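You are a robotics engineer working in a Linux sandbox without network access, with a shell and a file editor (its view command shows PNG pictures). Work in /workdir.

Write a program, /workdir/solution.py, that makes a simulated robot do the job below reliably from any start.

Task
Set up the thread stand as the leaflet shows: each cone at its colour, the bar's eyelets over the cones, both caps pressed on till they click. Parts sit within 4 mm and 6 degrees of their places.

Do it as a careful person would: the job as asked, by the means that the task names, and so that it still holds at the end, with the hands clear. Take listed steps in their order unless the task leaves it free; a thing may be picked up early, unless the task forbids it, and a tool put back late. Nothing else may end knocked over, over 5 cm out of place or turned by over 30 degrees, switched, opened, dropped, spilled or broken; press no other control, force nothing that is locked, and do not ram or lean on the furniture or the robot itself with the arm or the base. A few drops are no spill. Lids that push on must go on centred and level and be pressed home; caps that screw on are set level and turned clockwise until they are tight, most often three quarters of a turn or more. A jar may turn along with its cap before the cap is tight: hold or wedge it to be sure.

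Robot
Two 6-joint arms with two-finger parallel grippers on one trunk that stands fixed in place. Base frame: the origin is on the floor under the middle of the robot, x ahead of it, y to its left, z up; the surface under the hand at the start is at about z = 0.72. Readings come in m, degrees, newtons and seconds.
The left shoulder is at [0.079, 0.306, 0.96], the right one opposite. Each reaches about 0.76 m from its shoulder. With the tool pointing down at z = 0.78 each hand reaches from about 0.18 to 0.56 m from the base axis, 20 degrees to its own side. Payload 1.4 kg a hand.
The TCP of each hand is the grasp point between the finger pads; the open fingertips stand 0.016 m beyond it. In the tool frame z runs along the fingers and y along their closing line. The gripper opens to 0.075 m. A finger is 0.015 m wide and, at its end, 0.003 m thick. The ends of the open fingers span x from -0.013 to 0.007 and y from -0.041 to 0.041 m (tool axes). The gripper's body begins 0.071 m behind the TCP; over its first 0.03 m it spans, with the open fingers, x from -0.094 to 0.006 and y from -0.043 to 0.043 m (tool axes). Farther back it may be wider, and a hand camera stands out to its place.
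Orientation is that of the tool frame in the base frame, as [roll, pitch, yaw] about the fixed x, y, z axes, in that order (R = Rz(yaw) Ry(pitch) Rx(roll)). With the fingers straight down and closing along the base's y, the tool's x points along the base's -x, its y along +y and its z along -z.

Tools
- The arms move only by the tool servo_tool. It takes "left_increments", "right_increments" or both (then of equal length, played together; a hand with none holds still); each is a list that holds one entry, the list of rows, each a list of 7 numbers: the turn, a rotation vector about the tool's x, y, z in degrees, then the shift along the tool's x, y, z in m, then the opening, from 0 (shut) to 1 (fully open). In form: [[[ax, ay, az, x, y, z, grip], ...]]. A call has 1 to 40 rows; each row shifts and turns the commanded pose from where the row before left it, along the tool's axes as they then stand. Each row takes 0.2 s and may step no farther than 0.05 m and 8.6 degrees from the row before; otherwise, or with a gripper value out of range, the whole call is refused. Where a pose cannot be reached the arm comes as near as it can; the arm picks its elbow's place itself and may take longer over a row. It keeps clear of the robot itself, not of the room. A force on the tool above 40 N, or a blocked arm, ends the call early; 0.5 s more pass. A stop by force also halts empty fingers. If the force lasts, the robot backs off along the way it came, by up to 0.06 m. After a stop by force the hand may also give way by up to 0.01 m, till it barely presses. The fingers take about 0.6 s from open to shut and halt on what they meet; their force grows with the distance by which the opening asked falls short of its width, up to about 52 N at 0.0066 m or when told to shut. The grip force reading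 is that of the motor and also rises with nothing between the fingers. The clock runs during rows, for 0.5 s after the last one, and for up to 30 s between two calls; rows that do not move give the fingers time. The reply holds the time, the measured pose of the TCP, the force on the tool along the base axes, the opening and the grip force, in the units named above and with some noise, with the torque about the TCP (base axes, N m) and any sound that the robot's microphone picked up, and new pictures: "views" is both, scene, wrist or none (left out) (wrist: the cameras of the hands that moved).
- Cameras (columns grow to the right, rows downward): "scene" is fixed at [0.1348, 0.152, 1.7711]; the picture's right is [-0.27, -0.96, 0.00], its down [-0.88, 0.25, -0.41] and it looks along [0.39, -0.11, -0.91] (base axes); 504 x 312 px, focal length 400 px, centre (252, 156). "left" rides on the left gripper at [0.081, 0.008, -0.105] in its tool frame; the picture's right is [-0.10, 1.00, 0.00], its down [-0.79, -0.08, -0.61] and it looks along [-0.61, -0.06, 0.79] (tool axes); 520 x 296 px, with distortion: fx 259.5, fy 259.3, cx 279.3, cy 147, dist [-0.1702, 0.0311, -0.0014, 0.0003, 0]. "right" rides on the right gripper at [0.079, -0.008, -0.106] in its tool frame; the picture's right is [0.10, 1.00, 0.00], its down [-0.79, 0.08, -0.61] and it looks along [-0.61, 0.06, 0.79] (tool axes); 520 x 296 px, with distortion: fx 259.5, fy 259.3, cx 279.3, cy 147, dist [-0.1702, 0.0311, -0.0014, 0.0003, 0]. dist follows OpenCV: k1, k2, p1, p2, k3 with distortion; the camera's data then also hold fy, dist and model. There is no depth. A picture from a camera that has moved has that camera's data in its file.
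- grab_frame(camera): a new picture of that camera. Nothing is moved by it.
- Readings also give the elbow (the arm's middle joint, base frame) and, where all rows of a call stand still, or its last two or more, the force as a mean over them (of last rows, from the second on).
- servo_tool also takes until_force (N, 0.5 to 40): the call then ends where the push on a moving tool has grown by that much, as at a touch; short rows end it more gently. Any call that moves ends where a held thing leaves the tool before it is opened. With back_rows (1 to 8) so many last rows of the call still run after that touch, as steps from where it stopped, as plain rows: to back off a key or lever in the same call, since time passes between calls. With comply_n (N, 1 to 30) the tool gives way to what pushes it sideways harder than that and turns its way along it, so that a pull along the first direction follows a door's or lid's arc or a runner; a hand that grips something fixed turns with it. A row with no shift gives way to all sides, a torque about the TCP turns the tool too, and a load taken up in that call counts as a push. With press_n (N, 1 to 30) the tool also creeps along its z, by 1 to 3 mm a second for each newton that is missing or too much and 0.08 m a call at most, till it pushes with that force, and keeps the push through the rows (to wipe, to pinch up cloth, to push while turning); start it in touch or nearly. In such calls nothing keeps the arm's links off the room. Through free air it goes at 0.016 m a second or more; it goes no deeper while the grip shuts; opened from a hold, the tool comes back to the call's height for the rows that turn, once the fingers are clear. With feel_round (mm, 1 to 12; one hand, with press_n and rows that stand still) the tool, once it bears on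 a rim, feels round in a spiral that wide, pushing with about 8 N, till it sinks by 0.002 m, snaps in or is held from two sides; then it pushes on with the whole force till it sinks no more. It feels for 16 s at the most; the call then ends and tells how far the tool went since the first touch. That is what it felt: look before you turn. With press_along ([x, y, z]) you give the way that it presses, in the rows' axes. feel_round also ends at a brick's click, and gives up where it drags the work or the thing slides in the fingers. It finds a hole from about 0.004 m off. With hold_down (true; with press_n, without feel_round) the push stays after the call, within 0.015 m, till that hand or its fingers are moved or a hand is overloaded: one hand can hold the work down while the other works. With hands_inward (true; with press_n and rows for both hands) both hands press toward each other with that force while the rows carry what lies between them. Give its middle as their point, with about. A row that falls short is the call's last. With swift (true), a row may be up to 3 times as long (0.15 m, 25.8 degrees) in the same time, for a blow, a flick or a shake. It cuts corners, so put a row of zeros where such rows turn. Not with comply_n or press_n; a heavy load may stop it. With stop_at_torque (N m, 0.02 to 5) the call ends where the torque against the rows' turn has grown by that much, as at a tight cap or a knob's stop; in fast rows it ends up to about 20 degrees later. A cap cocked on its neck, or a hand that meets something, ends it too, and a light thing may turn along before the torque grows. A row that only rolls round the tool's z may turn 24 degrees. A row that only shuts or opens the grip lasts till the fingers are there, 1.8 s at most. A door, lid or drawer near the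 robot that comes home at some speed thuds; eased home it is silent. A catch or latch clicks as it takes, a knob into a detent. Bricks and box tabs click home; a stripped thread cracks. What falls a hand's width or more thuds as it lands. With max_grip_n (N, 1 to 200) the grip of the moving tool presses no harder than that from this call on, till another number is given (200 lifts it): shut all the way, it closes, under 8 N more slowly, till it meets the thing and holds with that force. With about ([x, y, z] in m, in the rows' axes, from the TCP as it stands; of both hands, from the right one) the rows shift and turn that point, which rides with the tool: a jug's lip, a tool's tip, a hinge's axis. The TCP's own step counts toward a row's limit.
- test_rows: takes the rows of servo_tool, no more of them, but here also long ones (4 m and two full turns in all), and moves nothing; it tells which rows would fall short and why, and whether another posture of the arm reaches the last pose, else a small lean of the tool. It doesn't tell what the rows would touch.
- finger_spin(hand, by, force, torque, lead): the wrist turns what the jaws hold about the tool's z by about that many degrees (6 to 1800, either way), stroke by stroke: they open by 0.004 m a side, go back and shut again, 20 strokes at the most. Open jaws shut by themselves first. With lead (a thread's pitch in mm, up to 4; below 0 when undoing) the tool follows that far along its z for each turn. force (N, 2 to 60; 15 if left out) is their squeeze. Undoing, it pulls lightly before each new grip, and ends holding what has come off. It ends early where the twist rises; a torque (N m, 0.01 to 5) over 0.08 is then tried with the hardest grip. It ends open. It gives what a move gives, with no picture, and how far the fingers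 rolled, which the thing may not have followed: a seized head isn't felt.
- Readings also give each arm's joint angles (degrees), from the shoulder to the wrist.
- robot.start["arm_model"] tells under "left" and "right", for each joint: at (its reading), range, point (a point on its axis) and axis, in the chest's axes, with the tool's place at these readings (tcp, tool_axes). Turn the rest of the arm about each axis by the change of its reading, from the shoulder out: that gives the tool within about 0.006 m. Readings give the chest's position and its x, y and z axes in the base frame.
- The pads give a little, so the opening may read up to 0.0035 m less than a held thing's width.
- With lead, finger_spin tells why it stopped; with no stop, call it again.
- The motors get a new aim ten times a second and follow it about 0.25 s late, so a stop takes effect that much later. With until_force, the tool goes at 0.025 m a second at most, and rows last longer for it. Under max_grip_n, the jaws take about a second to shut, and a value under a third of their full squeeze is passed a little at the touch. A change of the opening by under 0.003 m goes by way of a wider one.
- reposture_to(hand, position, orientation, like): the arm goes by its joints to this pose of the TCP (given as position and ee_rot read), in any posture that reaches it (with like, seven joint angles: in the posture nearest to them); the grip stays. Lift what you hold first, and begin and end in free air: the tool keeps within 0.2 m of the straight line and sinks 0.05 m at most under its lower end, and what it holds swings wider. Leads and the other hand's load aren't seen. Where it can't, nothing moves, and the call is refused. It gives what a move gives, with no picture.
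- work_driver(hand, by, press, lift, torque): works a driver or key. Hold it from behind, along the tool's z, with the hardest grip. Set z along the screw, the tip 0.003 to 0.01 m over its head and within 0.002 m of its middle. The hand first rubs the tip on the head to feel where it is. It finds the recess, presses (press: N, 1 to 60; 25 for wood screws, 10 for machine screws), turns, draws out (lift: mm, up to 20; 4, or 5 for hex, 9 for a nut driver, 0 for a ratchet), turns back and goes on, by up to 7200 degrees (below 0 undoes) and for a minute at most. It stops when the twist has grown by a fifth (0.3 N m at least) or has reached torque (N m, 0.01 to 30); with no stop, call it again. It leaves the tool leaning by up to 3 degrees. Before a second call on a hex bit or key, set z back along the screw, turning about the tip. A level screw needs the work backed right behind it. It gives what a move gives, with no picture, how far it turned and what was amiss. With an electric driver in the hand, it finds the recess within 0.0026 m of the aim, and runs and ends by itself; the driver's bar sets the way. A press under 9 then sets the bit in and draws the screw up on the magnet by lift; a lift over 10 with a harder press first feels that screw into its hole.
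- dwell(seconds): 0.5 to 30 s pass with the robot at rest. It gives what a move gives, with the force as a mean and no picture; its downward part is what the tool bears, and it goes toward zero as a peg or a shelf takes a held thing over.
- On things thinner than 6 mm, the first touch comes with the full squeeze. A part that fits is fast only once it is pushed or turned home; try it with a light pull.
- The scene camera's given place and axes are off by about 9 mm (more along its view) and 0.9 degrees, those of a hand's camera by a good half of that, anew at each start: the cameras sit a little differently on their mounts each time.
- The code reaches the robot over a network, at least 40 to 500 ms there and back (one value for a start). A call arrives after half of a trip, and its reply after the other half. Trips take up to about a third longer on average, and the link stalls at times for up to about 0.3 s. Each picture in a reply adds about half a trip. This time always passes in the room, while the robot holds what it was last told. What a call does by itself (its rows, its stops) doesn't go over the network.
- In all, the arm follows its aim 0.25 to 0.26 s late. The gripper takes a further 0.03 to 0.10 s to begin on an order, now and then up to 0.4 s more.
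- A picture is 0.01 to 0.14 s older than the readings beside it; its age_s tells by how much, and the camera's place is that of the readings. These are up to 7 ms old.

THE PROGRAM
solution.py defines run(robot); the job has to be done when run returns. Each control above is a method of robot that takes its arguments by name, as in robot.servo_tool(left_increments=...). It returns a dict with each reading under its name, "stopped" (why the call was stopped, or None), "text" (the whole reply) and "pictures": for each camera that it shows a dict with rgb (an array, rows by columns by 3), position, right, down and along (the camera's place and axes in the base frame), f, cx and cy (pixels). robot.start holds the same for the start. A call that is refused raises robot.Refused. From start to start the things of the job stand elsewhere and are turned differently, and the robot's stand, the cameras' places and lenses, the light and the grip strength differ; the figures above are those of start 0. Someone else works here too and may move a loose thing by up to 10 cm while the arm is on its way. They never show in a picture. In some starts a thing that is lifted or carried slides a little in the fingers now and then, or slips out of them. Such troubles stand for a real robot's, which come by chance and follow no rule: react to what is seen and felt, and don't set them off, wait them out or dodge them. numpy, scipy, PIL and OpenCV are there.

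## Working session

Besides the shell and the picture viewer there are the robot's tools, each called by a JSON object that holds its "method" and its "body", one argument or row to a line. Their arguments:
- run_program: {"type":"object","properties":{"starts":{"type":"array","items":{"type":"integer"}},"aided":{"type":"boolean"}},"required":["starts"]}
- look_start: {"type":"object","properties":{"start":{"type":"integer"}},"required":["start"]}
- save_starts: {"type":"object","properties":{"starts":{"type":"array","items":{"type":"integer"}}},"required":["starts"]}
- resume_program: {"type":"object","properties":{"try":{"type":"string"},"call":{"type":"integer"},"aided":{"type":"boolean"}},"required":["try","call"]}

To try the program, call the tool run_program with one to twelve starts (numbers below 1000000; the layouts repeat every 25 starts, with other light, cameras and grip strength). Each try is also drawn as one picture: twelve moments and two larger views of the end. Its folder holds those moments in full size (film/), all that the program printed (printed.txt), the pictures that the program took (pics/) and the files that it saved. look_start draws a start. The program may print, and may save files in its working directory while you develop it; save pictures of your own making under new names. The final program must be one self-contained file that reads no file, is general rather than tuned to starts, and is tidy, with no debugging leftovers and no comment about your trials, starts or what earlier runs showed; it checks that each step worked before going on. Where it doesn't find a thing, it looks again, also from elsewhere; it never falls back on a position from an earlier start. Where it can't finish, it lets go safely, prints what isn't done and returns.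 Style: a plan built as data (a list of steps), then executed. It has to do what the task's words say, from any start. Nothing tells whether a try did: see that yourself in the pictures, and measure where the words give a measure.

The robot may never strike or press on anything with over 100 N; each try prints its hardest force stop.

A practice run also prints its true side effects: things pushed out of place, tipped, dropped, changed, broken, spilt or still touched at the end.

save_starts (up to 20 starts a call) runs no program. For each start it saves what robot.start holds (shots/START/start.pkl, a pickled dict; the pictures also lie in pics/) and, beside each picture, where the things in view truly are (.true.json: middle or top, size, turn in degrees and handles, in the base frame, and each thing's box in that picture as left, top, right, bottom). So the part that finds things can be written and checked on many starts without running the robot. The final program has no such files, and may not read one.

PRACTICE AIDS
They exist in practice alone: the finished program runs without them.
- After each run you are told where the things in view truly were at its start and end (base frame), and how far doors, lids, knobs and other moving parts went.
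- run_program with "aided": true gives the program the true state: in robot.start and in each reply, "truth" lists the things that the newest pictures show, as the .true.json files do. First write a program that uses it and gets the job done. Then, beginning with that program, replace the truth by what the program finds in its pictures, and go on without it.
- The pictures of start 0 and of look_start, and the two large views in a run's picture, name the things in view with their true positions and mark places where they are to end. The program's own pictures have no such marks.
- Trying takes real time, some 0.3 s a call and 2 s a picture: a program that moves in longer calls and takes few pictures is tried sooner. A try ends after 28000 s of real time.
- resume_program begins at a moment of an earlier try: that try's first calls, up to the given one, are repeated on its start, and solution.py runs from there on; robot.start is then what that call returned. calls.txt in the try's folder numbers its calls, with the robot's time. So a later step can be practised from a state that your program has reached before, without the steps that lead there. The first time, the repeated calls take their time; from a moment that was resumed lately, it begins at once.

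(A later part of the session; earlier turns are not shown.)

```bash
cd /workdir && cat src/f_move.py src/g_plan.py
```

```text
# ---------------------------------------------------------------- moving

STIFFNESS = np.array([80.0, 80, 80, 10, 10, 10])
WIDEST = 0.075
WEIGHTS = {**dict.fromkeys(CONES, 0.55), 'mast': 0.5, 'bar': 0.5}
# Places that a route may lead by, from either of its ends: so far toward the shoulder, aside and up.
DETOURS = np.array([(back, 0, up) for up in (0, 0.03, 0.06, 0.1, 0.15) for back in (0, 0.05, 0.1, 0.17) if back or up]
                   + [(back, aside, back / 2) for back in (0.03, 0.1) for aside in (-0.04, 0.04)])


class Mishap(Exception):
    """A step didn't go as planned."""


def eased(count):
    return (1 - np.cos(np.arange(1, count + 1) * np.pi / count)) / 2


def blended(a, b, shares):
    """Poses on the straight way from a to b."""
    return a @ from_twist(np.outer(shares, to_twist(inverse(a) @ b)))


def torques_for(q, point, force):
    """The joint torques for an upward force at a point of the tool frame."""
    frames = forward(q)
    push = force * frames[6, 2, :3]
    return jacobian(frames).T @ np.r_[push, np.cross(point, push)]


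def sag(arm, q):
    """How far the weight of the held part bends the joints."""
    if arm.held is None:
        return 0
    return torques_for(q, apply(arm.held.local, arm.held.shape.middle), WEIGHTS.get(arm.held.kind, 0)) / STIFFNESS


def trailing(arm):
    """How far the joints trail their command, beyond their sag."""
    return arm.command - arm.q - sag(arm, arm.q)


class Mover:
    """Moves the arms by their joints, leading each joint by what its friction holds back."""

    def __init__(self, robot, scene):
        self.robot, self.scene = robot, scene
        self.reply = robot.start
        self.unseen = None
        self.clicked = False

    def call(self, control, **arguments):
        self.unseen = None
        try:
            self.reply = control(**arguments)
        except self.robot.Refused as refusal:
            raise Mishap(str(refusal)) from refusal
        self.clicked |= any(sound in str(self.reply.get('heard')) for sound in ('snap', 'click'))
        return self.reply['stopped'] or ('a place is out of reach' if 'out of reach' in self.reply['text'] else None)

    def play(self, arm, commands, snap=False, **options):
        """Sends the joints through these commands, with a picture at the end if asked."""
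        path = [arm.command]
        for command in commands:
            step = to_twist(inverse(forward(path[-1])[6]) @ forward(command)[6])
            count = int(max(norm(step[:3]) / 0.045, norm(step[3:]) / (7.5 * DEG))) + 1
            path += list(np.linspace(path[-1], command, count + 1)[1:])
        poses = forward(np.array(path))[:, 6]
        steps = [to_twist(step) for step in inverse(poses[:-1]) @ poses[1:]]
        rows = [[*map(float, step[3:] / DEG), *map(float, step[:3]), float(arm.grip)] for step in steps]
        for first in range(0, len(rows), 40):
            options[arm.side + '_increments'] = [rows[first:first + 40]]
            options['views'] = 'wrist' if snap and first + 40 >= len(rows) else 'none'
            sent, stopped = path[first + 1:first + 41], self.call(self.robot.servo_tool, **options)
            arm.follow(self.reply, [] if stopped else sent)
            if stopped:
                arm.command, arm.adrift = arm.q.copy(), True
                raise Mishap(stopped)
            arm.command = sent[-1]
        self.unseen = arm if snap else None

    def anchor(self, arm):
        """Makes the pose that the arm has its commanded one, which isn't told at the start or after a stop."""
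        if arm.adrift:
            self.play(arm, [arm.command])
            position, orientation, like = (self.reply[f'{arm.side}_{name}']
                                           for name in ('position', 'ee_rot', 'joint angles'))
            with contextlib.suppress(Mishap):
                self.call(self.robot.reposture_to, hand=arm.side, position=position, orientation=orientation, like=like)
                arm.command, arm.adrift = arm.q.copy(), False
                arm.follow(self.reply)

    def look(self, arm, **interests):
        """Takes in the picture that the last move ended with, or else a new one."""
        if self.unseen is not arm:
            self.play(arm, [arm.command], snap=True)
        self.unseen = None
        return self.scene.see(arm, self.reply['pictures'][arm.side], **interests)

    def set_grip(self, arm, opening, **options):
        arm.grip = float(np.clip(opening / WIDEST, 0, 1))
        self.play(arm, [arm.command] * 2, **options)

    def trace(self, arm, path, free, snap):
        """Follows a path of joint readings that begins where the arm is; in free air it learns the joints' lag."""
        lead, slack, last, commands = np.clip(trailing(arm), *(1.5 * arm.lead)), arm.slack, arm.q, []
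        for q in path:
            lead = np.where(q > last, np.minimum(lead + 30 * (q - last), np.maximum(lead, arm.lead[1])),
                            np.maximum(lead + 30 * (q - last), np.minimum(lead, arm.lead[0])))
            slack, last = np.clip(slack + (q - last) / (0.04 * DEG), -1, 1), q
            commands.append(q + lead + sag(arm, q) + (slack - arm.slack) * PLAY)
        last_stretch = path[-1] - np.array([arm.q] + list(path))[-12:]
        self.play(arm, commands + commands[-1:] * (8 if path[-1][2] < STRETCHED else 1), snap)
        if free and not arm.adrift:
            for side, way in enumerate((-1, 1)):
                steady = (np.diff(way * last_stretch, axis=0) < 1e-6).all(0) & (way * last_stretch[0] > 2 * DEG)
                arm.lead[side] += 0.15 * steady * np.clip(trailing(arm) - arm.lead[side], -DEG, DEG)

    def glide(self, arm, *goals, pace=6 * MM, free=False, snap=False):
        """Takes the fingers along straight lines through the goals."""
        poses, here = [], arm.pose
        for goal in goals:
            step = to_twist(inverse(here) @ goal)
            count = int(max(norm(step[:3]) / pace, norm(step[3:]) / (pace * 4))) + 3
            poses, here = poses + list(blended(here, goal, eased(count))), goal
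        path, room = arm.joints_for(np.array(poses), arm.slack)
        if room.min() < -9 * DEG:
            raise Mishap('a place is out of reach')
        self.trace(arm, path, free, snap)

    def bear(self, arm, point, force, rows=5):
        """Presses straight down at a point with so many newtons; 0 takes the push off again."""
        torques = torques_for(arm.q, apply(inverse(arm.pose), point), -1)
        command = arm.q + force * torques / STIFFNESS + FRICTION * np.tanh(20 * torques) * (force > 0)
        self.play(arm, list(np.linspace(arm.command, command, rows + 1)[1:]) + [command])

    def route(self, arm, goal, opening, ignore=()):
        """Joint readings to pass through on a way to the goal that keeps clear of everything."""
        load = None if arm.held is None else apply(arm.held.local, arm.held.shape.hull)
        ends = np.array([arm.q, goal])
        poses = arm.true_frames(ends)[:, 6]
        end_gaps = self.scene.clearance(arm, ends, opening, ignore, load)
        vias = []
        for end, pose in zip(ends, poses):
            inward = turn(Z, bearing(place_of(arm.root) - place_of(pose)))
            q, room = arm.joints_for(shift(apply(inward, DETOURS)) @ pose)
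            vias.append([tuple(end)] + [tuple(via) for via in q[room > 0]])

        @functools.cache
        def tip(q):
            return place_of(arm.true_frames(np.array(q))[6])

        @functools.cache
        def spare(a, b):
            q = np.linspace(a, b, int(max(norm(tip(a) - tip(b)) / 0.012, np.abs(np.subtract(a, b)).max() / 0.08)) + 2)
            away = norm(place_of(arm.true_frames(q)[:, 6:]) - place_of(poses), axis=2)
            need = np.minimum((end_gaps - MM + 0.25 * away).min(1), 0.016)
            return (self.scene.clearance(arm, q, opening, ignore, load) - need).min()

        ways = [(tuple(arm.q), a, b, tuple(goal)) for a in vias[0] for b in vias[1]]
        ways.sort(key=lambda way: sum(norm(tip(a) - tip(b)) + 0.02 for a, b in zip(way, way[1:]) if a != b))
        for allowance in (0, 5 * MM, 10 * MM):
            for way in ways:
                if all(spare(way[i], way[i + 1]) > -allowance for i in (0, 2, 1)):
                    return [np.array(b) for a, b in zip(way, way[1:]) if a != b]
        raise Mishap('there is no free way')

    def travel(self, arm, goal, opening=None, ignore=(), snap=True):
        """Goes to a pose round whatever is in the way."""
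        self.anchor(arm)
        q, room = arm.joints_for(goal, arm.slack)
        if room < -6 * DEG:
            raise Mishap('a place is out of reach')
        if self.scene.base is None:
            way = [q]
        else:
            way = self.route(arm, q, max(arm.opening, opening or 0), ignore)
        if opening is not None:
            arm.grip = opening / WIDEST
        path = [arm.q]
        for via in way:
            step = to_twist(inverse(forward(path[-1])[6]) @ forward(via)[6])
            count = int(max(norm(step[:3]) / 0.028, norm(step[3:]) / (4.7 * DEG))) + 3
            path += list(path[-1] + np.outer(eased(count), via - path[-1])) + [via]
        self.trace(arm, path[1:] or path, True, snap)



# ---------------------------------------------------------------- choosing how to hold a part

# In mm: the point of the part that is gripped, where that lies in the tool frame, the width there, and how much
# lower and higher the fingers may stand. A round part has no azimuth. A less sure grip has a cost. The open
# fingers have some width to spare.
Grip = namedtuple('Grip', 'point tool width leeway azimuth force cost spare', defaults=[20])
# A move takes a thing, whose frame is turned to the pose pick, either to its seat or to a spot on the table.
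# On its way the bar may make a stroke: pointing to an azimuth and dipping, it draws another thing back by a length.
Move = namedtuple('Move', 'cost thing arm grip hold pick spot stroke', defaults=[None])
Stroke = namedtuple('Stroke', 'thing azimuth dip length')

FINGERTIP = (1, 0, 11)
GRIPS = {
    'pad': [Grip((0, 0, 7.8), FINGERTIP, 51, (3, 0.9), None, 30, 0)],
    'holder': [Grip((0, 0, 17), (0, 0, 9), 27, (3.5, 2.5), None, 30, 0),
               Grip((0, 0, 23.5), (3, 0, 12), 25, (3.5, 1.5), None, 20, 0.6)],
    **{cone: [Grip((0, 0, 60), (-3, 0, 2), 40, (4, 4), None, 35, 0)] for cone in CONES},
    'mast': [Grip((0, 0, 148), (-2, 0, 4), 13.5, (4, 4), None, 200, 0),
             Grip((0, 0, 128), (-2, 0, 4), 13.5, (4, 4), None, 200, 0.05),
             Grip((0, 0, 145), FINGERTIP, 13.5, (3, 1.5), None, 200, 0.4)],
    'bar': [Grip((0, 0, 8.5), FINGERTIP, 22, (3, 1.5), azimuth, 200, 0) for azimuth in (90, -90)]
    + [Grip((-31, y, 7.6), FINGERTIP, 3, (3, 1), 0, 200, 0.5) for y in (-37.5, 37.5)],
    'cap': [Grip((0, 0, 10), FINGERTIP, 19, (1.5, 1.5), None, 200, 0),
            Grip((0, 0, 7), FINGERTIP, 19, (1.5, 1.5), None, 200, 0.3)],
}
# Grips for a part in a tight place; good only for moving it to a better one.
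SNUG = {
    kind: [grip._replace(point=point, tool=FINGERTIP, width=width, cost=0.7, spare=10)
           for grip in GRIPS[kind][:2 if kind == 'bar' else 1] for point, width in places]
    for kind, places in {
        'pad': [((0, 0, 7.8), 51)],
        'holder': [((0, 0, 7), 27), ((0, 0, 15), 27), ((0, 0, 24), 25)],
        **dict.fromkeys(CONES, [((0, 0, 30), 47), ((0, 0, 50), 42), ((0, 0, 70), 38)]),
        'mast': [((0, 0, z), 13.5) for z in (50, 80, 110)],
        'bar': [((0, y, 8.5), 22) for y in (-60, 0, 60)],
        'cap': [((0, 0, 8), 19)],
    }.items()
}
# Grips near an end of the bar, whose last wire then serves as a rake for a part that is out of reach.
RAKES = [grip._replace(point=(0, -88 * np.sign(grip.azimuth), 8.5)) for grip in GRIPS['bar'][:2]]
TILTS = np.r_[-175:45:5, 45:70:2.5, 70:181:5] * DEG
SPINS = np.add.outer((0, 180), (0, 8, -8, 16, -16, 28, -28, 42, -42, 60, -60, 80, -80)).ravel() * DEG
NO_MOVE = Move(np.inf, *[None] * 6)
BACK_OFF, HOOK_GAP, EASY_REACH = 0.05, 0.01, 0.65
FAIR_COST, RELAY_COST = 1.0, 0.4


def hold_for(grip, tilt):
    """The tool's pose in the part's frame."""
    facing = pointing((grip.azimuth or 0) * DEG, tilt)
    return shift(np.array(grip.point) * MM) @ facing @ shift(-np.array(grip.tool) * MM)


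def backed_off(tool, distance=BACK_OFF):
    """The pose from which the fingers come in."""
    return shift(distance * unit(UP - tool[..., :3, 2])) @ tool


def gape(grip):
    """How wide the fingers open to take a part."""
    return min(WIDEST, (grip.width + grip.spare) * MM)


@functools.cache
def hold_costs(kind, grip):
    """The cost of the grip at each tilt; endless where the part would meet the hand."""
    balls = hand_balls(round(gape(grip), 3))
    gaps = [(SHAPES[kind].distance(apply(hold, balls[:, :3])) - balls[:, 3]).min() for hold in hold_for(grip, TILTS)]
    costs = grip.cost + 0.3 * np.minimum(np.abs(TILTS - (50 if kind == 'mast' else 25) * DEG), 2)
    return np.where(np.array(gaps) > MM, costs, np.inf)


def rate_holds(scene, arm, grip, holds, poses, rise, ignore, opening, wanted=True):
    """For each pose of a part and each wanted hold: what it costs to have the hand there, and the part's best turn."""
    poses = poses[:, None]
    if grip.azimuth is None:
        ahead = np.where(lies(poses)[..., None], -UP, (place_of(poses) - place_of(arm.root)) * (1, 1, 0))
        poses = poses @ turn(Z, bearing(np.einsum('...ji,...j->...i', poses[..., :3, :3], ahead)) + SPINS)
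    tools, balls = poses[:, :, None] @ holds, hand_balls(round(opening, 3))
    askew = np.abs(tools[..., 2, 1])
    able = (tools[..., 2, 2] < 0.1) & (askew < 0.3) & wanted
    able[able] = (tools[able][:, 2, :3] @ balls[:, :3].T - balls[:, 3]).min(1) + tools[able][:, 2, 3] > TABLE - 2 * MM
    tools = tools[able]
    q, room = arm.joints_for(np.stack([tools, raised(tools, rise / 2), raised(tools, rise), backed_off(tools)], 1))
    room, gap = room.min(1), np.zeros(len(tools))
    if (room > 0).any():
        gaps = scene.clearance(arm, q[room > 0].reshape(-1, 6), opening, ignore, alone=True)
        gap[room > 0] = gaps.reshape(-1, 4).min(1)
    across = np.maximum(-np.sign(arm.root[1, 3]) * q[:, 0, 0] - 35 * DEG, 0)
    cost = (np.maximum(1 - gap / 0.012, 0) + 0.4 * np.maximum(1 - room / (15 * DEG), 0) + 5 * across ** 2
            + 0.25 * norm(q[:, 0, 4:], axis=1) * (grip.azimuth is None) + 3 * askew[able] + (gap < 1.5 * MM))
    for letdown in scene.letdowns:
        cost += 0.7 * np.exp(-(((tools - letdown)[:, :3] / (0.5, 0.5, 0.5, 0.03)) ** 2).sum((1, 2)))
    costs = np.full(able.shape, np.inf)
    costs[able] = np.where(gap > 0.2 * MM, cost, np.inf)
    return costs.min(1), poses[np.arange(len(poses))[:, None], costs.argmin(1)]


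def rate_seat(scene, arm, grip, holds, seat, entry, ignore=(), wanted=True):
    costs, poses = rate_holds(scene, arm, grip, holds, raised(seat, 8 * MM)[None], entry + 7 * MM, ignore,
                              (grip.width + 10) * MM, wanted)
    return costs[0], raised(poses[0], -8 * MM)


def lift_height(scene, thing):
    """How far a part has to rise to be clear of the table and of what it stands on or in."""
    points = apply(thing.pose, thing.shape.hull)
    for height in (0, 0.03, 0.05):
        lifted = points + height * UP
        if lifted[:, 2].min() > TABLE + 0.02 and scene.distance(lifted, [thing]).min() > 0.012:
            return height
    return 0.08


def resting_places(scene, kind, ignore):
    """Some roomy places on the table where a part of this kind can be put down, in each of its stances."""
    shape, chosen, dice = SHAPES[kind], [], np.random.default_rng(2)
    spots = shift(scene.free_spots(0.03, 0.035, 0.02 + min(shape.size, 0.026), ignore))
    for stance in STANCES[kind]:
        if lean(stance) > 120 * DEG or (kind == 'mast' and not lies(stance)):
            continue
        yaws = np.arange(0, 360, 30 if kind in OBLONG or lies(stance) else 360) * DEG
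        poses = (spots[:, None] @ turn(Z, yaws) @ stance).reshape(-1, 4, 4)
        hulls = apply(poses, shape.hull[::3])
        inside = apply(inverse(scene.base.pose), hulls)[..., :2]
        rim = np.minimum(inside - TABLE_TOP[0], TABLE_TOP[1] - inside).min((1, 2))
        room = np.minimum(scene.distance(hulls, ignore).min(1), rim + (0.03 if kind in OBLONG else 0))
        poses, room, best = poses[room > 0.018], room[room > 0.018], set()
        awkward = np.abs([norm((place_of(poses) - place_of(arm.root))[:, :2], axis=1) - 0.38 for arm in scene.arms])
        for stretch in (*awkward, awkward.max(0)):
            order = np.argsort(-room + 0.4 * stretch + dice.uniform(0, 0.03, len(room)))
            best.update(order[:6 if len(yaws) == 1 else 22])
        chosen += list(poses[sorted(best)])
    return np.reshape(chosen, (-1, 4, 4))


def best_move(scene, things, seat, entry, effort):
    """The first move of the cheapest way that brings one of the things to the seat.

    With an effort of 1 the way may lead by the table, with one of 2 it may begin with a snug grip.
    """
    kind, gone = things[0].kind, things if len(things) == 1 else []
    spots = resting_places(scene, kind, gone) if effort else np.zeros((0, 4, 4))
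    grips = GRIPS[kind] + SNUG[kind] * (effort > 1)
    ways = [(arm, grip, hold_for(grip, TILTS)) for arm in scene.arms for grip in grips]
    holding = np.array([hold_costs(kind, grip) for _, grip, _ in ways])
    seatable = np.isfinite(holding) & [(apply(holds, FINGER * MM)[..., 2].min(1) > -0.5 * MM) & (grip in GRIPS[kind])
                                       for _, grip, holds in ways]
    to_seat = holding + [rate_seat(scene, *way, seat, entry, gone, wanted)[0] for way, wanted in zip(ways, seatable)]
    at_spots, turned = map(np.array, zip(*[rate_holds(scene, *way, spots, 0.03, gone, gape(way[1]), np.isfinite(costs))
                                           for way, costs in zip(ways, holding)]))
    onward = to_seat
    for _ in range(2):
        from_spots = (at_spots + onward[:, None]).min((0, 2)) + RELAY_COST
        by_spots = holding[:, None] + at_spots + from_spots[:, None]
        onward = np.minimum(to_seat, by_spots.min(1, initial=np.inf))
    best = NO_MOVE
    for thing, (i, (arm, grip, holds)) in itertools.product(things, enumerate(ways)):
        costs, picks = rate_taking(scene, arm, grip, thing, np.isfinite(onward[i]))
        costs = costs + onward[i] + 0.5 * (thing.sightings < 2) + thing.misses + 0.5 * thing.tries
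        k = costs.argmin()
        if costs[k] < best.cost:
            spot = turned[i, by_spots[i, :, k].argmin(), k] if onward[i, k] < to_seat[i, k] else None
            best = Move(costs[k], thing, arm, grip, holds[k], picks[k], spot)
    return best


def rate_taking(scene, arm, grip, thing, wanted=True):
    """For each tilt: what it costs to have the hand at the thing and to lift it, and the thing's best turn."""
    costs, picks = rate_holds(scene, arm, grip, hold_for(grip, TILTS), thing.pose[None], lift_height(scene, thing),
                              [thing], gape(grip), wanted)
    return costs[0], picks[0]


def too_far(scene, thing):
    """Whether the thing lies on the table at the edge of the arms' reach, with no fair way to take it."""
    if thing.parent or min(norm(thing.middle - place_of(arm.root)) for arm in scene.arms) < EASY_REACH:
        return False
    return all((rate_taking(scene, arm, grip, thing)[0] + hold_costs(thing.kind, grip)).min() > 1.2 * FAIR_COST
               for arm in scene.arms for grip in GRIPS[thing.kind])


def hooking(grip, thing, azimuth, dip):
    """The bar's pose with its far end on the table and its last wire a little behind the thing."""
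    end, frame = np.sign(grip.azimuth), shift((*thing.middle[:2], TABLE)) @ turn(Z, azimuth)
    behind, beside = np.abs(apply(inverse(frame) @ thing.pose, thing.shape.hull)[:, :2]).max(0)
    pose = (shift((behind + HOOK_GAP, 0, 0)) @ turn(Y, dip) @ turn(Z, -end * np.pi / 2) @ turn(Y, -10 * DEG)
            @ shift((max(beside + 0.017, 0.038), -end * SPINDLES[0] * MM, 0)))
    return frame @ raised(pose, -apply(pose, SHAPES['bar'].skin)[:, Z].min())


def drawn(pose, azimuth, length):
    return shift(np.multiply.outer(length, -turn(Z, azimuth)[:3, X])) @ pose


def rate_stroke(scene, bar, grip, thing, azimuth, dip):
    """What the room round the bar and the thing costs at the best length of a stroke, and that length."""
    lengths = np.arange(11) * 0.01
    swept = [apply(drawn(pose, azimuth, lengths), part.shape.hull)
             for part, pose in ((bar, hooking(grip, thing, azimuth, dip)), (thing, thing.pose))]
    gaps = scene.distance(np.concatenate(swept, 1), [bar, thing]).min(1)
    least = np.minimum.accumulate(gaps)
    costs = np.maximum(1 - least / 0.012, 0) + np.maximum(1 - gaps / 0.025, 0) - 15 * lengths
    costs[(least < 2 * MM) | (lengths < 0.035)] = np.inf
    return costs.min(), lengths[costs.argmin()]


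def best_rake(scene, things):
    """The cheapest move in which the bar draws one of the things nearer."""
    best = NO_MOVE
    for thing, bar, arm, grip in itertools.product(things, scene.loose('bar'), scene.arms, RAKES):
        holds = hold_for(grip, TILTS)
        taking = hold_costs('bar', grip) + rate_taking(scene, arm, grip, bar)[0]
        for swerve, dip in itertools.product(np.arange(-40, 41, 10) * DEG, (18 * DEG, 8 * DEG)):
            azimuth = bearing(thing.middle - place_of(arm.root)) + swerve
            cost, length = rate_stroke(scene, bar, grip, thing, azimuth, dip)
            ends = drawn(hooking(grip, thing, azimuth, dip), azimuth, np.array([0, length]))
            costs = taking + cost + 0.7 * swerve ** 2
            costs += rate_holds(scene, arm, grip, holds, ends, 0.05, [bar], gape(grip), np.isfinite(costs))[0].sum(0)
            k = costs.argmin()
            if costs[k] < best.cost:
                best = Move(costs[k], bar, arm, grip, holds[k], bar.pose, bar.pose, Stroke(thing, azimuth, dip, length))
    return best


def viewpoint(scene, arm, points, worth):
    """The pose from which the arm's camera sees the points best; worth rates a view's azimuth, dip and distance."""
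    target = points.mean(0)
    swerve, dip, distance = (a.ravel() for a in np.meshgrid(
        np.arange(-90, 91, 10) * DEG, np.arange(15, 86, 10) * DEG, (0.18, 0.22, 0.27, 0.33, 0.4, 0.48)))
    azimuth = bearing(target - place_of(arm.root)) + swerve
    eyes = target - distance[:, None] * pointing(azimuth, np.pi / 2 - dip)[:, :3, 2]
    tools = shift(eyes) @ pointing(azimuth, 70 * DEG - dip) @ shift(-place_of(arm.camera.local))
    q, room = arm.joints_for(tools)
    values = worth(azimuth, dip, distance) * (1 - 0.1 * np.abs(swerve)) * (room > 6 * DEG)
    best, best_value = None, 0
    for i in np.argsort(-values):
        if values[i] <= best_value:
            break
        if scene.clearance(arm, q[i:i + 1], WIDEST)[0] > 0.017:
            value = values[i] * scene.in_sight(arm, eyes[i], points).mean()
            if value > best_value:
                best, best_value = tools[i], value
    return best
```

```bash
cd /workdir && sed -n 1,310p src/h_job.py
```

```text
# ---------------------------------------------------------------- the job

# A step brings a part to its seat. Heights in mm, over what carries the part: of the seat, and of the tip or rim
# that the part has to pass. It is aimed to within so many mm. A watched part, whose lower end is far from the
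# fingers, is seen from the side by the other hand's camera from the first attempt on.
Step = namedtuple('Step', 'part index height tip within watched', defaults=[False])

PLAN = [
    [Step('pad', i, PLATE, SPINDLE_TOP, 1.8) for i in range(4)],
    [Step('holder', i, PLATE + PAD, SPINDLE_TOP, 1.5) for i in range(4)],
    [Step('cone', i, PLATE + PAD, SPINDLE_TOP, 3.0) for i in (3, 2, 1, 0)],
    [Step('mast', i, PLATE, SOCKET_TOP, 1.0, watched=True) for i in (0, 1)],
    [Step('bar', 0, SHOULDER, MAST_TOP, 1.8)],
    [Step('cap', i, SHOULDER + BAR, MAST_TOP, 1.4) for i in (0, 1)],
]

# Where the hands go to look round: x, y, z, azimuth and tilt.
VIEWS = {
    'right': [(0.36, -0.13, 0.97, 30, 0), (0.40, -0.04, 0.93, 25, 5), (0.46, -0.30, 0.92, 0, 10),
              (0.33, -0.33, 0.94, -25, 0), (0.33, -0.29, 0.97, 0, -5)],
    'left': [(0.36, 0.15, 0.99, -25, 0), (0.42, 0.15, 0.98, 25, 25), (0.42, 0.30, 0.99, 5, 20),
             (0.30, 0.33, 0.98, 20, 5), (0.31, 0.29, 1.02, 0, 0)],
}
MORE_VIEWS = {
    'right': [(0.52, -0.36, 0.90, -12, 25), (0.52, -0.28, 0.90, 8, 25), (0.40, -0.37, 0.90, 12, 0),
              (0.27, -0.2, 0.92, 0, -10), (0.30, -0.02, 0.95, 15, -10)],
    'left': [(0.48, 0.33, 0.98, -10, 20), (0.27, 0.2, 0.98, 0, -10), (0.38, 0.36, 0.98, -20, 0)],
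}
HOVER = 5 * MM
PRESSES = (8, 12, 16, 20, 25)
ASIDES = [np.zeros(3)] * 3 + [(1 + 0.25 * i) * MM * turn(Z, 2.4 * i)[:3, X] for i in range(7)]
SLIDES = ((2.5, 4), (7, 10), (18, 3))  # in mm and degrees, how a part may have shifted in the fingers
MISFITS = [spread(np.array([mm, mm, 10]), np.array([degrees, degrees, 0])) for mm, degrees in ((1, 2), (12, 6))]
MOST_MOVES = 24


class Stuck(Exception):
    """The job can't be finished."""


def view_pose(view):
    return shift(view[:3]) @ pointing(view[3] * DEG, view[4] * DEG)


def entry(step):
    return (step.tip - step.height) * MM


def play_in_hand(grip, mm, degrees):
    """A doubt about a part's pose, given along and about the grip's own level axes."""
    carry = adjoint(shift(np.array(grip.point) * MM) @ turn(Z, (grip.azimuth or 0) * DEG))
    return carry @ spread(mm, degrees * np.array([1, 1, grip.azimuth is not None])) @ carry.T


def slide(grip, mm, degrees):
    """The doubt about a part that may have slid along the pads."""
    return play_in_hand(grip, mm * np.array([0.8, 0.1, 1]), degrees * np.array([0.2, 1, 0.2]))


def higher(arm, pose, height):
    """The pose raised by this much, if the arm reaches there."""
    return raised(pose, height) if arm.joints_for(raised(pose, height))[1] > 0 else pose


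def gripping(arm, grip):
    return max(grip.width - 7, 0.15 * grip.width) < arm.opening / MM < grip.width + 5


class Job:
    def __init__(self, robot):
        self.scene = Scene(robot.start)
        self.mover = Mover(robot, self.scene)
        self.sought, self.shots = set(), []
        self.origin = self.watch = None
        self.trim = np.zeros(3)

    def say(self, *words):
        pass

    def checkpoint(self):
        pass

    # -------- looking round

    def park(self, arm):
        if norm(place_of(arm.pose) - place_of(arm.rest[6])) > 0.08:
            self.mover.travel(arm, arm.rest[6], snap=False)

    def tour(self, views, enough=lambda: False, hunt=()):
        for arm in self.scene.arms:
            for view in views[arm.side]:
                if enough():
                    return
                with contextlib.suppress(Mishap):
                    self.park(self.scene.other(arm))
                    self.mover.travel(arm, view_pose(view), WIDEST)
                    self.mover.look(arm, hunt=hunt)
                    self.say('view', view, self.scene.lacking())
                    if hunt:
                        self.shots.append(Shot(arm, arm.q, arm.slack, self.mover.reply['pictures'][arm.side]))

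    def survey(self):
        self.tour(VIEWS, hunt=WANTED)
        self.tour(MORE_VIEWS, lambda: not self.scene.lacking(), WANTED)
        if self.scene.base is None:
            raise Stuck('the stand is not in sight')

    def look_at(self, points, side, distance, **interests):
        """Looks at the points from about so far, and from about so many degrees aside of the nearer arm."""
        for arm in sorted(self.scene.arms, key=lambda arm: norm(place_of(arm.root) - points.mean(0))):
            facing = bearing(points.mean(0) - place_of(arm.root)) + side * DEG
            with contextlib.suppress(Mishap):
                self.park(self.scene.other(arm))
                pose = viewpoint(self.scene, arm, points, lambda azimuth, dip, away: np.cos(dip - 55 * DEG)
                                 * (1.5 + np.cos(azimuth - facing)) / (abs(away - distance) + 0.25))
                if pose is not None:
                    self.mover.travel(arm, pose, WIDEST)
                    self.say('look at', points.mean(0), arm.side, side, place_of(arm.camera.pose))
                    return self.mover.look(arm, **interests)
        return {}

    def seek(self, kind):
        """Looks for a missing part: round the place where it was last, then everywhere."""
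        scene, lead = self.scene, self.scene.leads.pop(kind, None)

        def found():
            for thing in scene.loose(kind):
                if thing in scene.things and thing.sightings < 2 and kind in scene.astray:
                    self.study(thing)
            return kind not in scene.lacking()

        self.say('seek', kind, lead)
        if kind == 'mast':
            self.retrace()
        for side, distance in ((0, 0.3), (60, 0.25), (-60, 0.25)) if lead is not None else ():
            if not found():
                self.look_at(circle((*lead[:2], TABLE + 0.02), 0.05), side, distance)
        for views in (VIEWS, MORE_VIEWS):
            self.tour(views, found)
        self.say('found', found(), [(t.middle, lean(t.pose) / DEG, t.sightings) for t in scene.loose(kind)])
        scene.leads.pop(kind, None)

    def retrace(self):
        """Takes the first pictures anew; where a mast has appeared in them, looks at it from close by."""
        scene, changes = self.scene, []
        for shot in self.shots:
            arm = shot.arm
            with contextlib.suppress(Mishap):
                self.park(scene.other(arm))
                self.mover.travel(arm, arm.true_frames(shot.q)[6], WIDEST)
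                self.mover.look(arm)
                changes.append(change_since(scene, shot, self.mover.reply['pictures'][arm.side]))
        pose = fallen_mast(scene, changes) if 'mast' in scene.lacking() else None
        if pose is not None:
            mast = scene.add('mast', None, pose, spread(np.array([2, 2, 6]), np.array([1.5, 1.5, 0])))
            mast.sightings = 2
            for side in (-30, 40):
                self.look_at(apply(pose, np.outer(STATIONS, UP) * MM), side, 0.24, focus=mast, shifts=MISFITS)

    def study(self, thing):
        """Finds a part anew from close by, which tells better how it lies, and looks from another side too."""
        points = apply(thing.pose, thing.shape.probes[0][1])
        self.scene.remove(thing)
        for side in (-30, 40):
            self.look_at(points, side, 0.15 + thing.shape.size)
        for other in self.scene.loose(thing.kind):
            other.sightings += norm(other.middle - thing.middle) < 0.03

    # -------- seats

    def kind_for(self, step):
        return self.scene.label_cones()[step.index] if step.part == 'cone' else step.part

    def carrier(self, step):
        """The thing that the part rides on, and the part's pose on it."""
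        masts = [self.scene.seated().get(('mast', i)) for i in range(2)]
        if step.part in ('bar', 'cap') and None in masts:
            raise Mishap('a mast is missing')
        if step.part == 'cap':
            return masts[step.index], shift(step.height * MM * UP)
        if step.part == 'bar':
            a, b = (apply(inverse(self.scene.base.pose) @ mast.pose, step.tip * MM * UP) for mast in masts)
            return self.scene.base, shift((a + b) / 2 - entry(step) * UP) @ turn(Z, bearing(a - b) - np.pi / 2)
        x, y = (SOCKET_X, SOCKETS[step.index]) if step.part == 'mast' else (0, SPINDLES[step.index])
        return self.scene.base, shift(np.array([x, y, step.height]) * MM)

    def seat(self, step):
        carrier, local = self.carrier(step)
        return carrier.pose @ local

    def offsets(self, step, thing):
        """Where the part's openings are, from the tips that they have to meet."""
        holes = np.array([(0, y, 0) for y in (SOCKETS if step.part == 'bar' else (0,))]) * MM
        return apply(thing.pose, holes) - apply(self.seat(step), holes + entry(step) * UP)

    def sits(self, step, thing):
        off = self.offsets(step, thing) + entry(step) * UP
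        return norm(off, axis=1).max() < 3.5 * MM and lean(thing.pose) < 5 * DEG

    def tool_for(self, arm, step, offset):
        """The tool's pose that holds the part upright, at this offset from the tips."""
        seat, thing = self.seat(step), arm.held
        goal = shift(apply(seat, entry(step) * UP) + offset)
        return goal @ turn(Z, heading(seat if step.part == 'bar' else thing.pose)) @ inverse(thing.local)

    # -------- taking and leaving

    def sight(self, arm, thing):
        """Looks at a part that is about to be taken; it may have been moved meanwhile."""
        shifts = [on_table(thing.shape, thing.pose, mm) for mm in (4, 12)]
        verdict = self.mover.look(arm, focus=thing, shifts=shifts).get(thing)
        if verdict is False:
            self.scene.lose(thing)
            self.mover.look(arm)
        if thing not in self.scene.things:
            raise Mishap(f'the {thing.kind} is not where it was')

    def reach_for(self, move):
        """Brings the open fingers round the part."""
        arm, thing, grip = move.arm, move.thing, move.grip
        self.park(self.scene.other(arm))
        over = backed_off(thing.pose @ move.hold)
        top = apply(thing.pose, thing.shape.hull)[:, 2].max()
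        height = 0 if thing.kind == 'mast' else np.clip(top + 0.035 - place_of(over)[2], 0, 0.03)
        self.mover.travel(arm, higher(arm, over, height), gape(grip))
        self.sight(arm, thing)
        trim = np.zeros(3)
        for attempt in range(6):
            goal = shift(trim) @ thing.pose @ move.hold
            way = [backed_off(goal, 0.015), goal] if attempt else [goal]
            q, room = arm.joints_for(blended(arm.pose, thing.pose @ move.hold, np.linspace(0.2, 1, 5)))
            if room.min() < -6 * DEG or self.scene.clearance(arm, q, gape(grip), [thing]).min() < -4 * MM:
                raise Mishap(f'the way to the {thing.kind} is not free')
            self.mover.glide(arm, *way, free=thing.kind != 'pad', snap=True)
            self.sight(arm, thing)
            off = place_of(arm.pose) - place_of(thing.pose @ move.hold)
            self.say('grasp off', off / MM, 'strain %.1f' % (norm(arm.strain) / DEG))
            level = -grip.leeway[0] < off[2] / MM < grip.leeway[1] + 0.2 * attempt
            if level and norm(off[:2]) < (2.8 + 0.3 * attempt) * MM:
                return
            if norm(arm.strain) > 1.5 * DEG:
                break
            trim = np.clip(trim - 0.6 * off, -8 * MM, 8 * MM)
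        if norm(off) > 6 * MM:
            raise Mishap(f'the fingers did not get round the {thing.kind}')

    def pick(self, move):
        arm, thing, grip, belief = move.arm, move.thing, move.grip, self.scene.belief
        belief.spin(thing, heading(inverse(thing.pose) @ move.pick))
        thing.tries += 1
        self.scene.letdowns.append(thing.pose @ move.hold)
        self.reach_for(move)
        self.mover.set_grip(arm, 0, max_grip_n=grip.force)
        self.say('opening', arm.opening / MM)
        if not gripping(arm, grip):
            belief.loosen(thing, on_table(thing.shape, thing.pose, 4))
            raise Mishap(f'the fingers missed the {thing.kind}')
        self.origin = thing.pose
        self.centre(arm, thing, grip)
        belief.attach(thing, arm)
        belief.loosen(thing, play_in_hand(grip, 0.3, 0.6))
        arm.held, arm.hold = thing, grip

    def centre(self, arm, thing, grip):
        """The closing fingers have drawn the part to their middle."""
        belief = self.scene.belief
        point = np.array(grip.point) * MM
        turns = np.array([2, 0.3, 2]) if lies(thing.pose) or grip.azimuth is not None else np.array([1, 0.3, 2])
        belief.loosen(thing, play_in_hand(grip, np.array([0.6, 3, 0.1]), turns))
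        local = inverse(arm.pose) @ thing.pose
        across = local[1, :3]
        slope = np.r_[across, np.cross(point, across)]
        centred = shift((0, -apply(local, point)[1], 0)) @ local
        belief.absorb(arm, thing, centred, np.outer(slope, slope) / (0.5 * MM) ** 2)

    def lift(self, arm):
        height = lift_height(self.scene, arm.held)
        if height:
            self.mover.glide(arm, raised(arm.pose, height))
        if not gripping(arm, arm.hold):
            raise Mishap(f'the {arm.held.kind} has slipped')

    def glance(self, eye, arm):
        """Looks with either hand's camera at the part that the arm holds."""
        before = arm.held.local
        verdicts = self.mover.look(eye, focus=arm.held, shifts=[slide(arm.hold, *size) for size in SLIDES])
        self.say('held' if eye is arm else 'watched', verdicts.get(arm.held), to_twist(inverse(before) @ arm.held.local) * UNITS)
        return verdicts.get(arm.held)

    def check_hold(self, arm):
        """Looks at the part in the hand, which may have slid or dropped out."""
        self.scene.belief.loosen(arm.held, slide(arm.hold, 0.15, 0.2))
        if self.glance(arm, arm) is False or not gripping(arm, arm.hold):
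            raise Mishap(f'the {arm.held.kind} has slipped')
        if self.watch:
            self.glance(self.watch, arm)

    def withdraw(self, arm):
        """Opens the fingers a little, at a second try if the first is stopped, and draws them back."""
        opening = arm.opening + 0.012
        try:
            self.mover.set_grip(arm, opening)
        except Mishap:
            self.mover.set_grip(arm, opening)
        self.mover.glide(arm, backed_off(arm.pose, 0.035), snap=True)

    def let_go(self, arm, parent):
        self.scene.belief.attach(arm.held, parent)
```

```bash
cd /workdir && sed -n 310,610p src/h_job.py
```

```text
        self.scene.belief.attach(arm.held, parent)
        arm.held = None
        self.withdraw(arm)

    def lower(self, arm, goal):
        """Takes the held part down to a pose, or as far as it goes."""
        thing = arm.held
        for _ in range(3):
            before = thing.middle[2]
            self.mover.glide(arm, goal @ inverse(thing.local))
            left = thing.middle[2] - apply(goal, thing.shape.middle)[2]
            self.say('lower', (place_of(thing.pose) - place_of(goal)) / MM)
            if left < 3 * MM or before - thing.middle[2] < 0.5 * MM:
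                return

    def put_down(self, arm, spot, check=True):
        """Sets the held part down."""
        thing = arm.held
        self.lift(arm)
        self.mover.travel(arm, raised(spot, 0.04 if thing.kind == 'mast' else 0.025) @ inverse(thing.local))
        if check:
            self.check_hold(arm)
        self.lower(arm, raised(spot, -MM))
        self.let_go(arm, None)
        pose = shift((thing.middle - apply(spot, thing.shape.middle)) * (1, 1, 0)) @ spot
        self.scene.belief.reset(thing, None, pose, on_table(thing.shape, pose, 2.5))
        thing.tries = 0
        self.sight(arm, thing)

    def rake(self, arm, thing, azimuth, dip, length):
        """Lays the held bar's last wire behind the thing and draws it nearer."""
        def tool(height, back=0):
            hook = hooking(arm.hold, thing, azimuth, dip)
            return raised(drawn(hook, azimuth, back), height) @ inverse(arm.held.local)

        over = apply(thing.pose, thing.shape.hull)[:, Z].max() - TABLE + 0.02
        self.lift(arm)
        self.mover.travel(arm, tool(over + 0.01, length))
        self.check_hold(arm)
        self.mover.glide(arm, tool(over), free=True, snap=True)
        self.check_hold(arm)
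        self.say('hook', to_twist(inverse(tool(over)) @ arm.pose) * UNITS)
        for back in (0, length):
            self.mover.glide(arm, tool(-5 * MM, back), pace=4 * MM)
            self.say('hook', to_twist(inverse(tool(0, back)) @ arm.pose) * UNITS)
        self.mover.glide(arm, tool(over + 0.01, length - HOOK_GAP))
        pose = drawn(thing.pose, azimuth, length - 1.5 * HOOK_GAP)
        self.scene.belief.reset(thing, None, pose, on_table(thing.shape, pose, 6))
        thing.tries = 0

    # -------- fitting a part

    def post_watch(self, arm, step):
        """Sends the other hand to where its camera sees the held part's lower end from the side."""
        other, mouth = self.scene.other(arm), apply(self.seat(step), entry(step) * UP)
        points = np.concatenate([circle(mouth + height * UP, 0.015) for height in (-0.012, 0.002)])
        facing = heading(arm.held.pose)
        pose = viewpoint(self.scene, other, points, lambda azimuth, dip, away:
                         (0.3 + np.abs(np.sin(azimuth - facing))) * np.sqrt(np.cos(dip)) / (away + 0.1))
        if pose is not None:
            with contextlib.suppress(Mishap):
                self.mover.travel(other, pose, WIDEST)
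                self.say('watch', place_of(pose), norm(place_of(other.camera.pose) - mouth), self.offsets(step, arm.held)[0] / MM)
                self.glance(other, arm)
                self.watch = other

    def aim(self, arm, step, aside):
        """Holds the part just over the tips, and aside of them as told."""
        for attempt in range(5):
            goal = self.tool_for(arm, step, aside + self.trim + HOVER * UP)
            low = self.offsets(step, arm.held)[:, 2].min() < HOVER + 6 * MM
            self.mover.glide(arm, *[raised(goal, 10 * MM)] * int(low), goal, pace=4 * MM, free=True)
            if self.watch:
                self.glance(self.watch, arm)
            off = self.offsets(step, arm.held) - aside - HOVER * UP
            self.trim = np.clip(self.trim - 0.5 * off.mean(0), -8 * MM, 8 * MM)
            self.say('aim', off[0] / MM, '%.1f deg' % (lean(arm.held.pose) / DEG))
            if norm(off[:, :2], axis=1).max() < (step.within + 0.2 * attempt) * MM and off[:, 2].max() < 4 * MM:
                return

    def engage(self, arm, step, aside):
        """Goes down over the tips, and pushes more where they have begun to enter. True if the part has gone on."""
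        depth = reach = min(10 * MM, entry(step))
        for push in range(3):
            self.mover.glide(arm, self.tool_for(arm, step, aside + self.trim - depth * UP), pace=2.5 * MM, snap=True)
            self.check_hold(arm)
            off = self.offsets(step, arm.held)
            sunk, beside = -off[:, 2].max(), norm(off[:, :2], axis=1).max()
            self.say('engage', off[0] / MM)
            if self.mover.clicked or sunk > 0.55 * reach:
                return self.mover.clicked or beside < 7 * MM
            if sunk > 2 * MM and beside < 3.5 * MM:
                depth += 4 * MM
            elif push or beside > 5 * MM:
                break
        return False

    def press(self, arm, forces, home):
        """Presses the held part down, harder each time, till it is home."""
        if not home():
            for force in forces:
                self.mover.bear(arm, place_of(arm.held.pose), force)
                self.say('press', force, place_of(arm.held.pose) / MM, self.mover.reply[arm.side + '_wrist_force'])
                if home():
                    break
            self.mover.bear(arm, place_of(arm.held.pose), 0)

    def thread_on(self, arm, step):
        """Carries the held part over its seat, and takes it down onto it."""
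        thing = arm.held
        self.lift(arm)
        (cost,), (put,) = rate_seat(self.scene, arm, arm.hold, inverse(thing.local)[None], self.seat(step), entry(step))
        if not np.isfinite(cost):
            raise Mishap(f'the {thing.kind} lies badly in the hand')
        over = raised(put, entry(step) + 0.018) @ inverse(thing.local)
        self.mover.travel(arm, higher(arm, over, 0.022 * step.watched))
        self.check_hold(arm)
        self.trim = np.zeros(3)
        for attempt, aside in enumerate(ASIDES):
            if attempt == (0 if step.watched else 2):
                self.post_watch(arm, step)
            self.aim(arm, step, aside)
            if self.engage(arm, step, aside):
                break
        else:
            raise Mishap(f'the {thing.kind} does not go on')
        if not self.mover.clicked:
            self.lower(arm, self.tool_for(arm, step, -(entry(step) + MM) * UP) @ thing.local)

        def over_seat():
            return self.offsets(step, thing)[:, 2].max() + entry(step)

        if step.part == 'cap':
            self.press(arm, PRESSES, lambda: self.mover.clicked)
        else:
            self.press(arm, PRESSES[:2], lambda: over_seat() < 7 * MM)
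        if not self.mover.clicked and (step.part == 'cap' or over_seat() > 12 * MM):
            raise Mishap(f'the {thing.kind} does not go home')

    def fit(self, arm, step):
        """Seats the held part, lets go and looks whether it sits."""
        thing, scene = arm.held, self.scene
        scene.nooks[thing.kind] = [self.carrier(step)]
        for tries_left in (2, 1, 0):
            try:
                self.thread_on(arm, step)
                break
            except Mishap as mishap:
                self.say('mishap in fit:', mishap)
                if self.mover.clicked:
                    break
                if not tries_left or not gripping(arm, arm.hold):
                    raise
                print(f'Trying again ({step.part}): {mishap}.')
        carrier, local = self.carrier(step)
        self.let_go(arm, carrier)
        local = local if step.part == 'bar' else local @ turn(Z, heading(thing.local))
        doubt = spread(np.array([0.5, 0.5, 2]), np.array([0.7, 0.7, 0.3 * (step.part == 'bar')]))
        scene.belief.reset(thing, carrier, local, doubt)
        if self.mover.clicked:
            self.accept(step, thing)
        self.inspect(arm, thing)
        self.say('seated', True, to_twist(inverse(local) @ thing.local) * UNITS)

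    def inspect(self, arm, thing):
        """Looks how a part stands that has been let go, also from elsewhere if there is any doubt."""
        interests = dict(focus=thing, shifts=MISFITS)
        verdicts = [self.mover.look(eye, **interests).get(thing) for eye in (arm, self.watch) if eye]
        self.say('inspect', verdicts)
        seen = True in verdicts and False not in verdicts
        for side in (40, -40):
            if not seen and thing in self.scene.loose():
                seen = self.look_at(apply(thing.pose, thing.shape.probes[0][1]), side, 0.2, **interests).get(thing)
        if not seen and thing.seat is None:
            self.scene.lose(thing)
            raise Mishap(f'the {thing.kind} is not seen at its seat')

    def accept(self, step, thing):
        thing.seat = step
        self.scene.nooks.pop(thing.kind, None)
        self.mover.clicked = False

    # -------- the plan

    def free_hands(self):
        """After a mishap: a part that is still held goes back to where it was, and the hands open and draw back."""
        for arm in self.scene.arms:
            with contextlib.suppress(Mishap):
                if arm.held is not None and gripping(arm, arm.hold):
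                    self.put_down(arm, self.origin, check=False)
            if arm.held is not None:
                self.scene.astray.add(arm.held.kind)
                self.scene.lose(arm.held)
                arm.held = None
            with contextlib.suppress(Mishap):
                if arm.grip == 0:
                    self.withdraw(arm)
                    self.mover.look(arm)

    def undone(self, steps):
        return [step for step in steps if step[:2] not in self.scene.seated()]

    def open_steps(self):
        """The steps that are left of the first unfinished stage; a cap is done only by its click."""
        for stage in PLAN:
            for step in self.undone(stage):
                for thing in self.scene.loose(self.kind_for(step)):
                    if step.part != 'cap' and self.sits(step, thing):
                        self.accept(step, thing)
                        break
            if self.undone(stage):
                return self.undone(stage)
        return []

    def choose_among(self, steps, parts):
        """The first step for which there is a fair move with one of the parts, else the one with the cheapest."""
        options = [(NO_MOVE, steps[0])]
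        for effort, step in itertools.product(range(3), steps):
            things = [thing for thing in parts if thing.kind == self.kind_for(step)]
            if things:
                options.append((best_move(self.scene, things, self.seat(step), entry(step), effort), step))
                if options[-1][0].cost < FAIR_COST + effort:
                    break
        return min(options, key=lambda option: option[0].cost)

    def choose(self, steps):
        """The next move and its step. Parts that have dropped onto the stand go first, and far caps before the bar."""
        scene = self.scene
        move, step = self.choose_among(steps, list(filter(scene.on_plate, scene.loose())))
        if move is NO_MOVE:
            move, step = self.choose_among(steps, scene.loose())
        kinds = ['cap'] if step.part == 'bar' else [self.kind_for(other) for other in steps if move.cost > FAIR_COST]
        raking = best_rake(scene, [thing for thing in scene.loose() if thing.kind in kinds and too_far(scene, thing)])
        return move if raking is NO_MOVE else raking, step

    def advance(self, steps):
        """Makes one move toward one of the steps, or looks for a part that is missing."""
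        scene = self.scene
        missed = [kind for kind in scene.lacking() if kind in scene.leads]
        if missed:
            return self.seek(missed[0])
        move, step = self.choose(steps)
        if move is NO_MOVE:
            kind = self.kind_for(steps[0])
            if kind in self.sought:
                raise Stuck(f'no {kind} is in sight and in reach')
            self.sought.add(kind)
            scene.astray.add(kind)
            for thing in scene.loose(kind):
                scene.lose(thing)
            return self.seek(kind)
        self.say('==', step[:2], 'direct' if move.spot is None else ('relay', place_of(move.spot), lean(move.spot) / DEG), move.arm.side, move.grip.point, 'cost %.2f' % move.cost, 'tilt %.0f' % (np.arccos(-move.hold[2, 2]) / DEG), place_of(move.thing.pose), 'lean %.0f' % (lean(move.thing.pose) / DEG))
        self.pick(move)
        self.sought.clear()
        self.mover.clicked, self.watch = False, None
        if move.stroke:
            self.rake(move.arm, *move.stroke)
        if move.spot is None:
            self.fit(move.arm, step)
        else:
            self.put_down(move.arm, move.spot)
        scene.letdowns.pop()

    def assemble(self):
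        moves = Counter()
        while steps := self.open_steps():
            part = steps[0].part
            moves[part] += 1
            if moves[part] > MOST_MOVES:
                raise Stuck(f'the {part} step failed again and again')
            self.checkpoint()
            try:
                self.advance(steps)
            except Mishap as mishap:
                self.say('MISHAP', mishap)
                print(f'Trying again ({part}): {mishap}.')
                self.free_hands()

    def work(self):
        try:
            if self.scene.base is None:
                self.survey()
            self.assemble()
        except Stuck as reason:
            undone = [f'{step.part} {step.index + 1}' for step in self.undone(itertools.chain(*PLAN))]
            print(f'Stopped, as {reason}. Not done: {", ".join(undone)}.')
        for arm in self.scene.arms:
            with contextlib.suppress(Mishap):
                self.park(arm)


UNITS = np.array([1e3] * 3 + [1 / DEG] * 3)


def run(robot):
    Job(robot).work()
```

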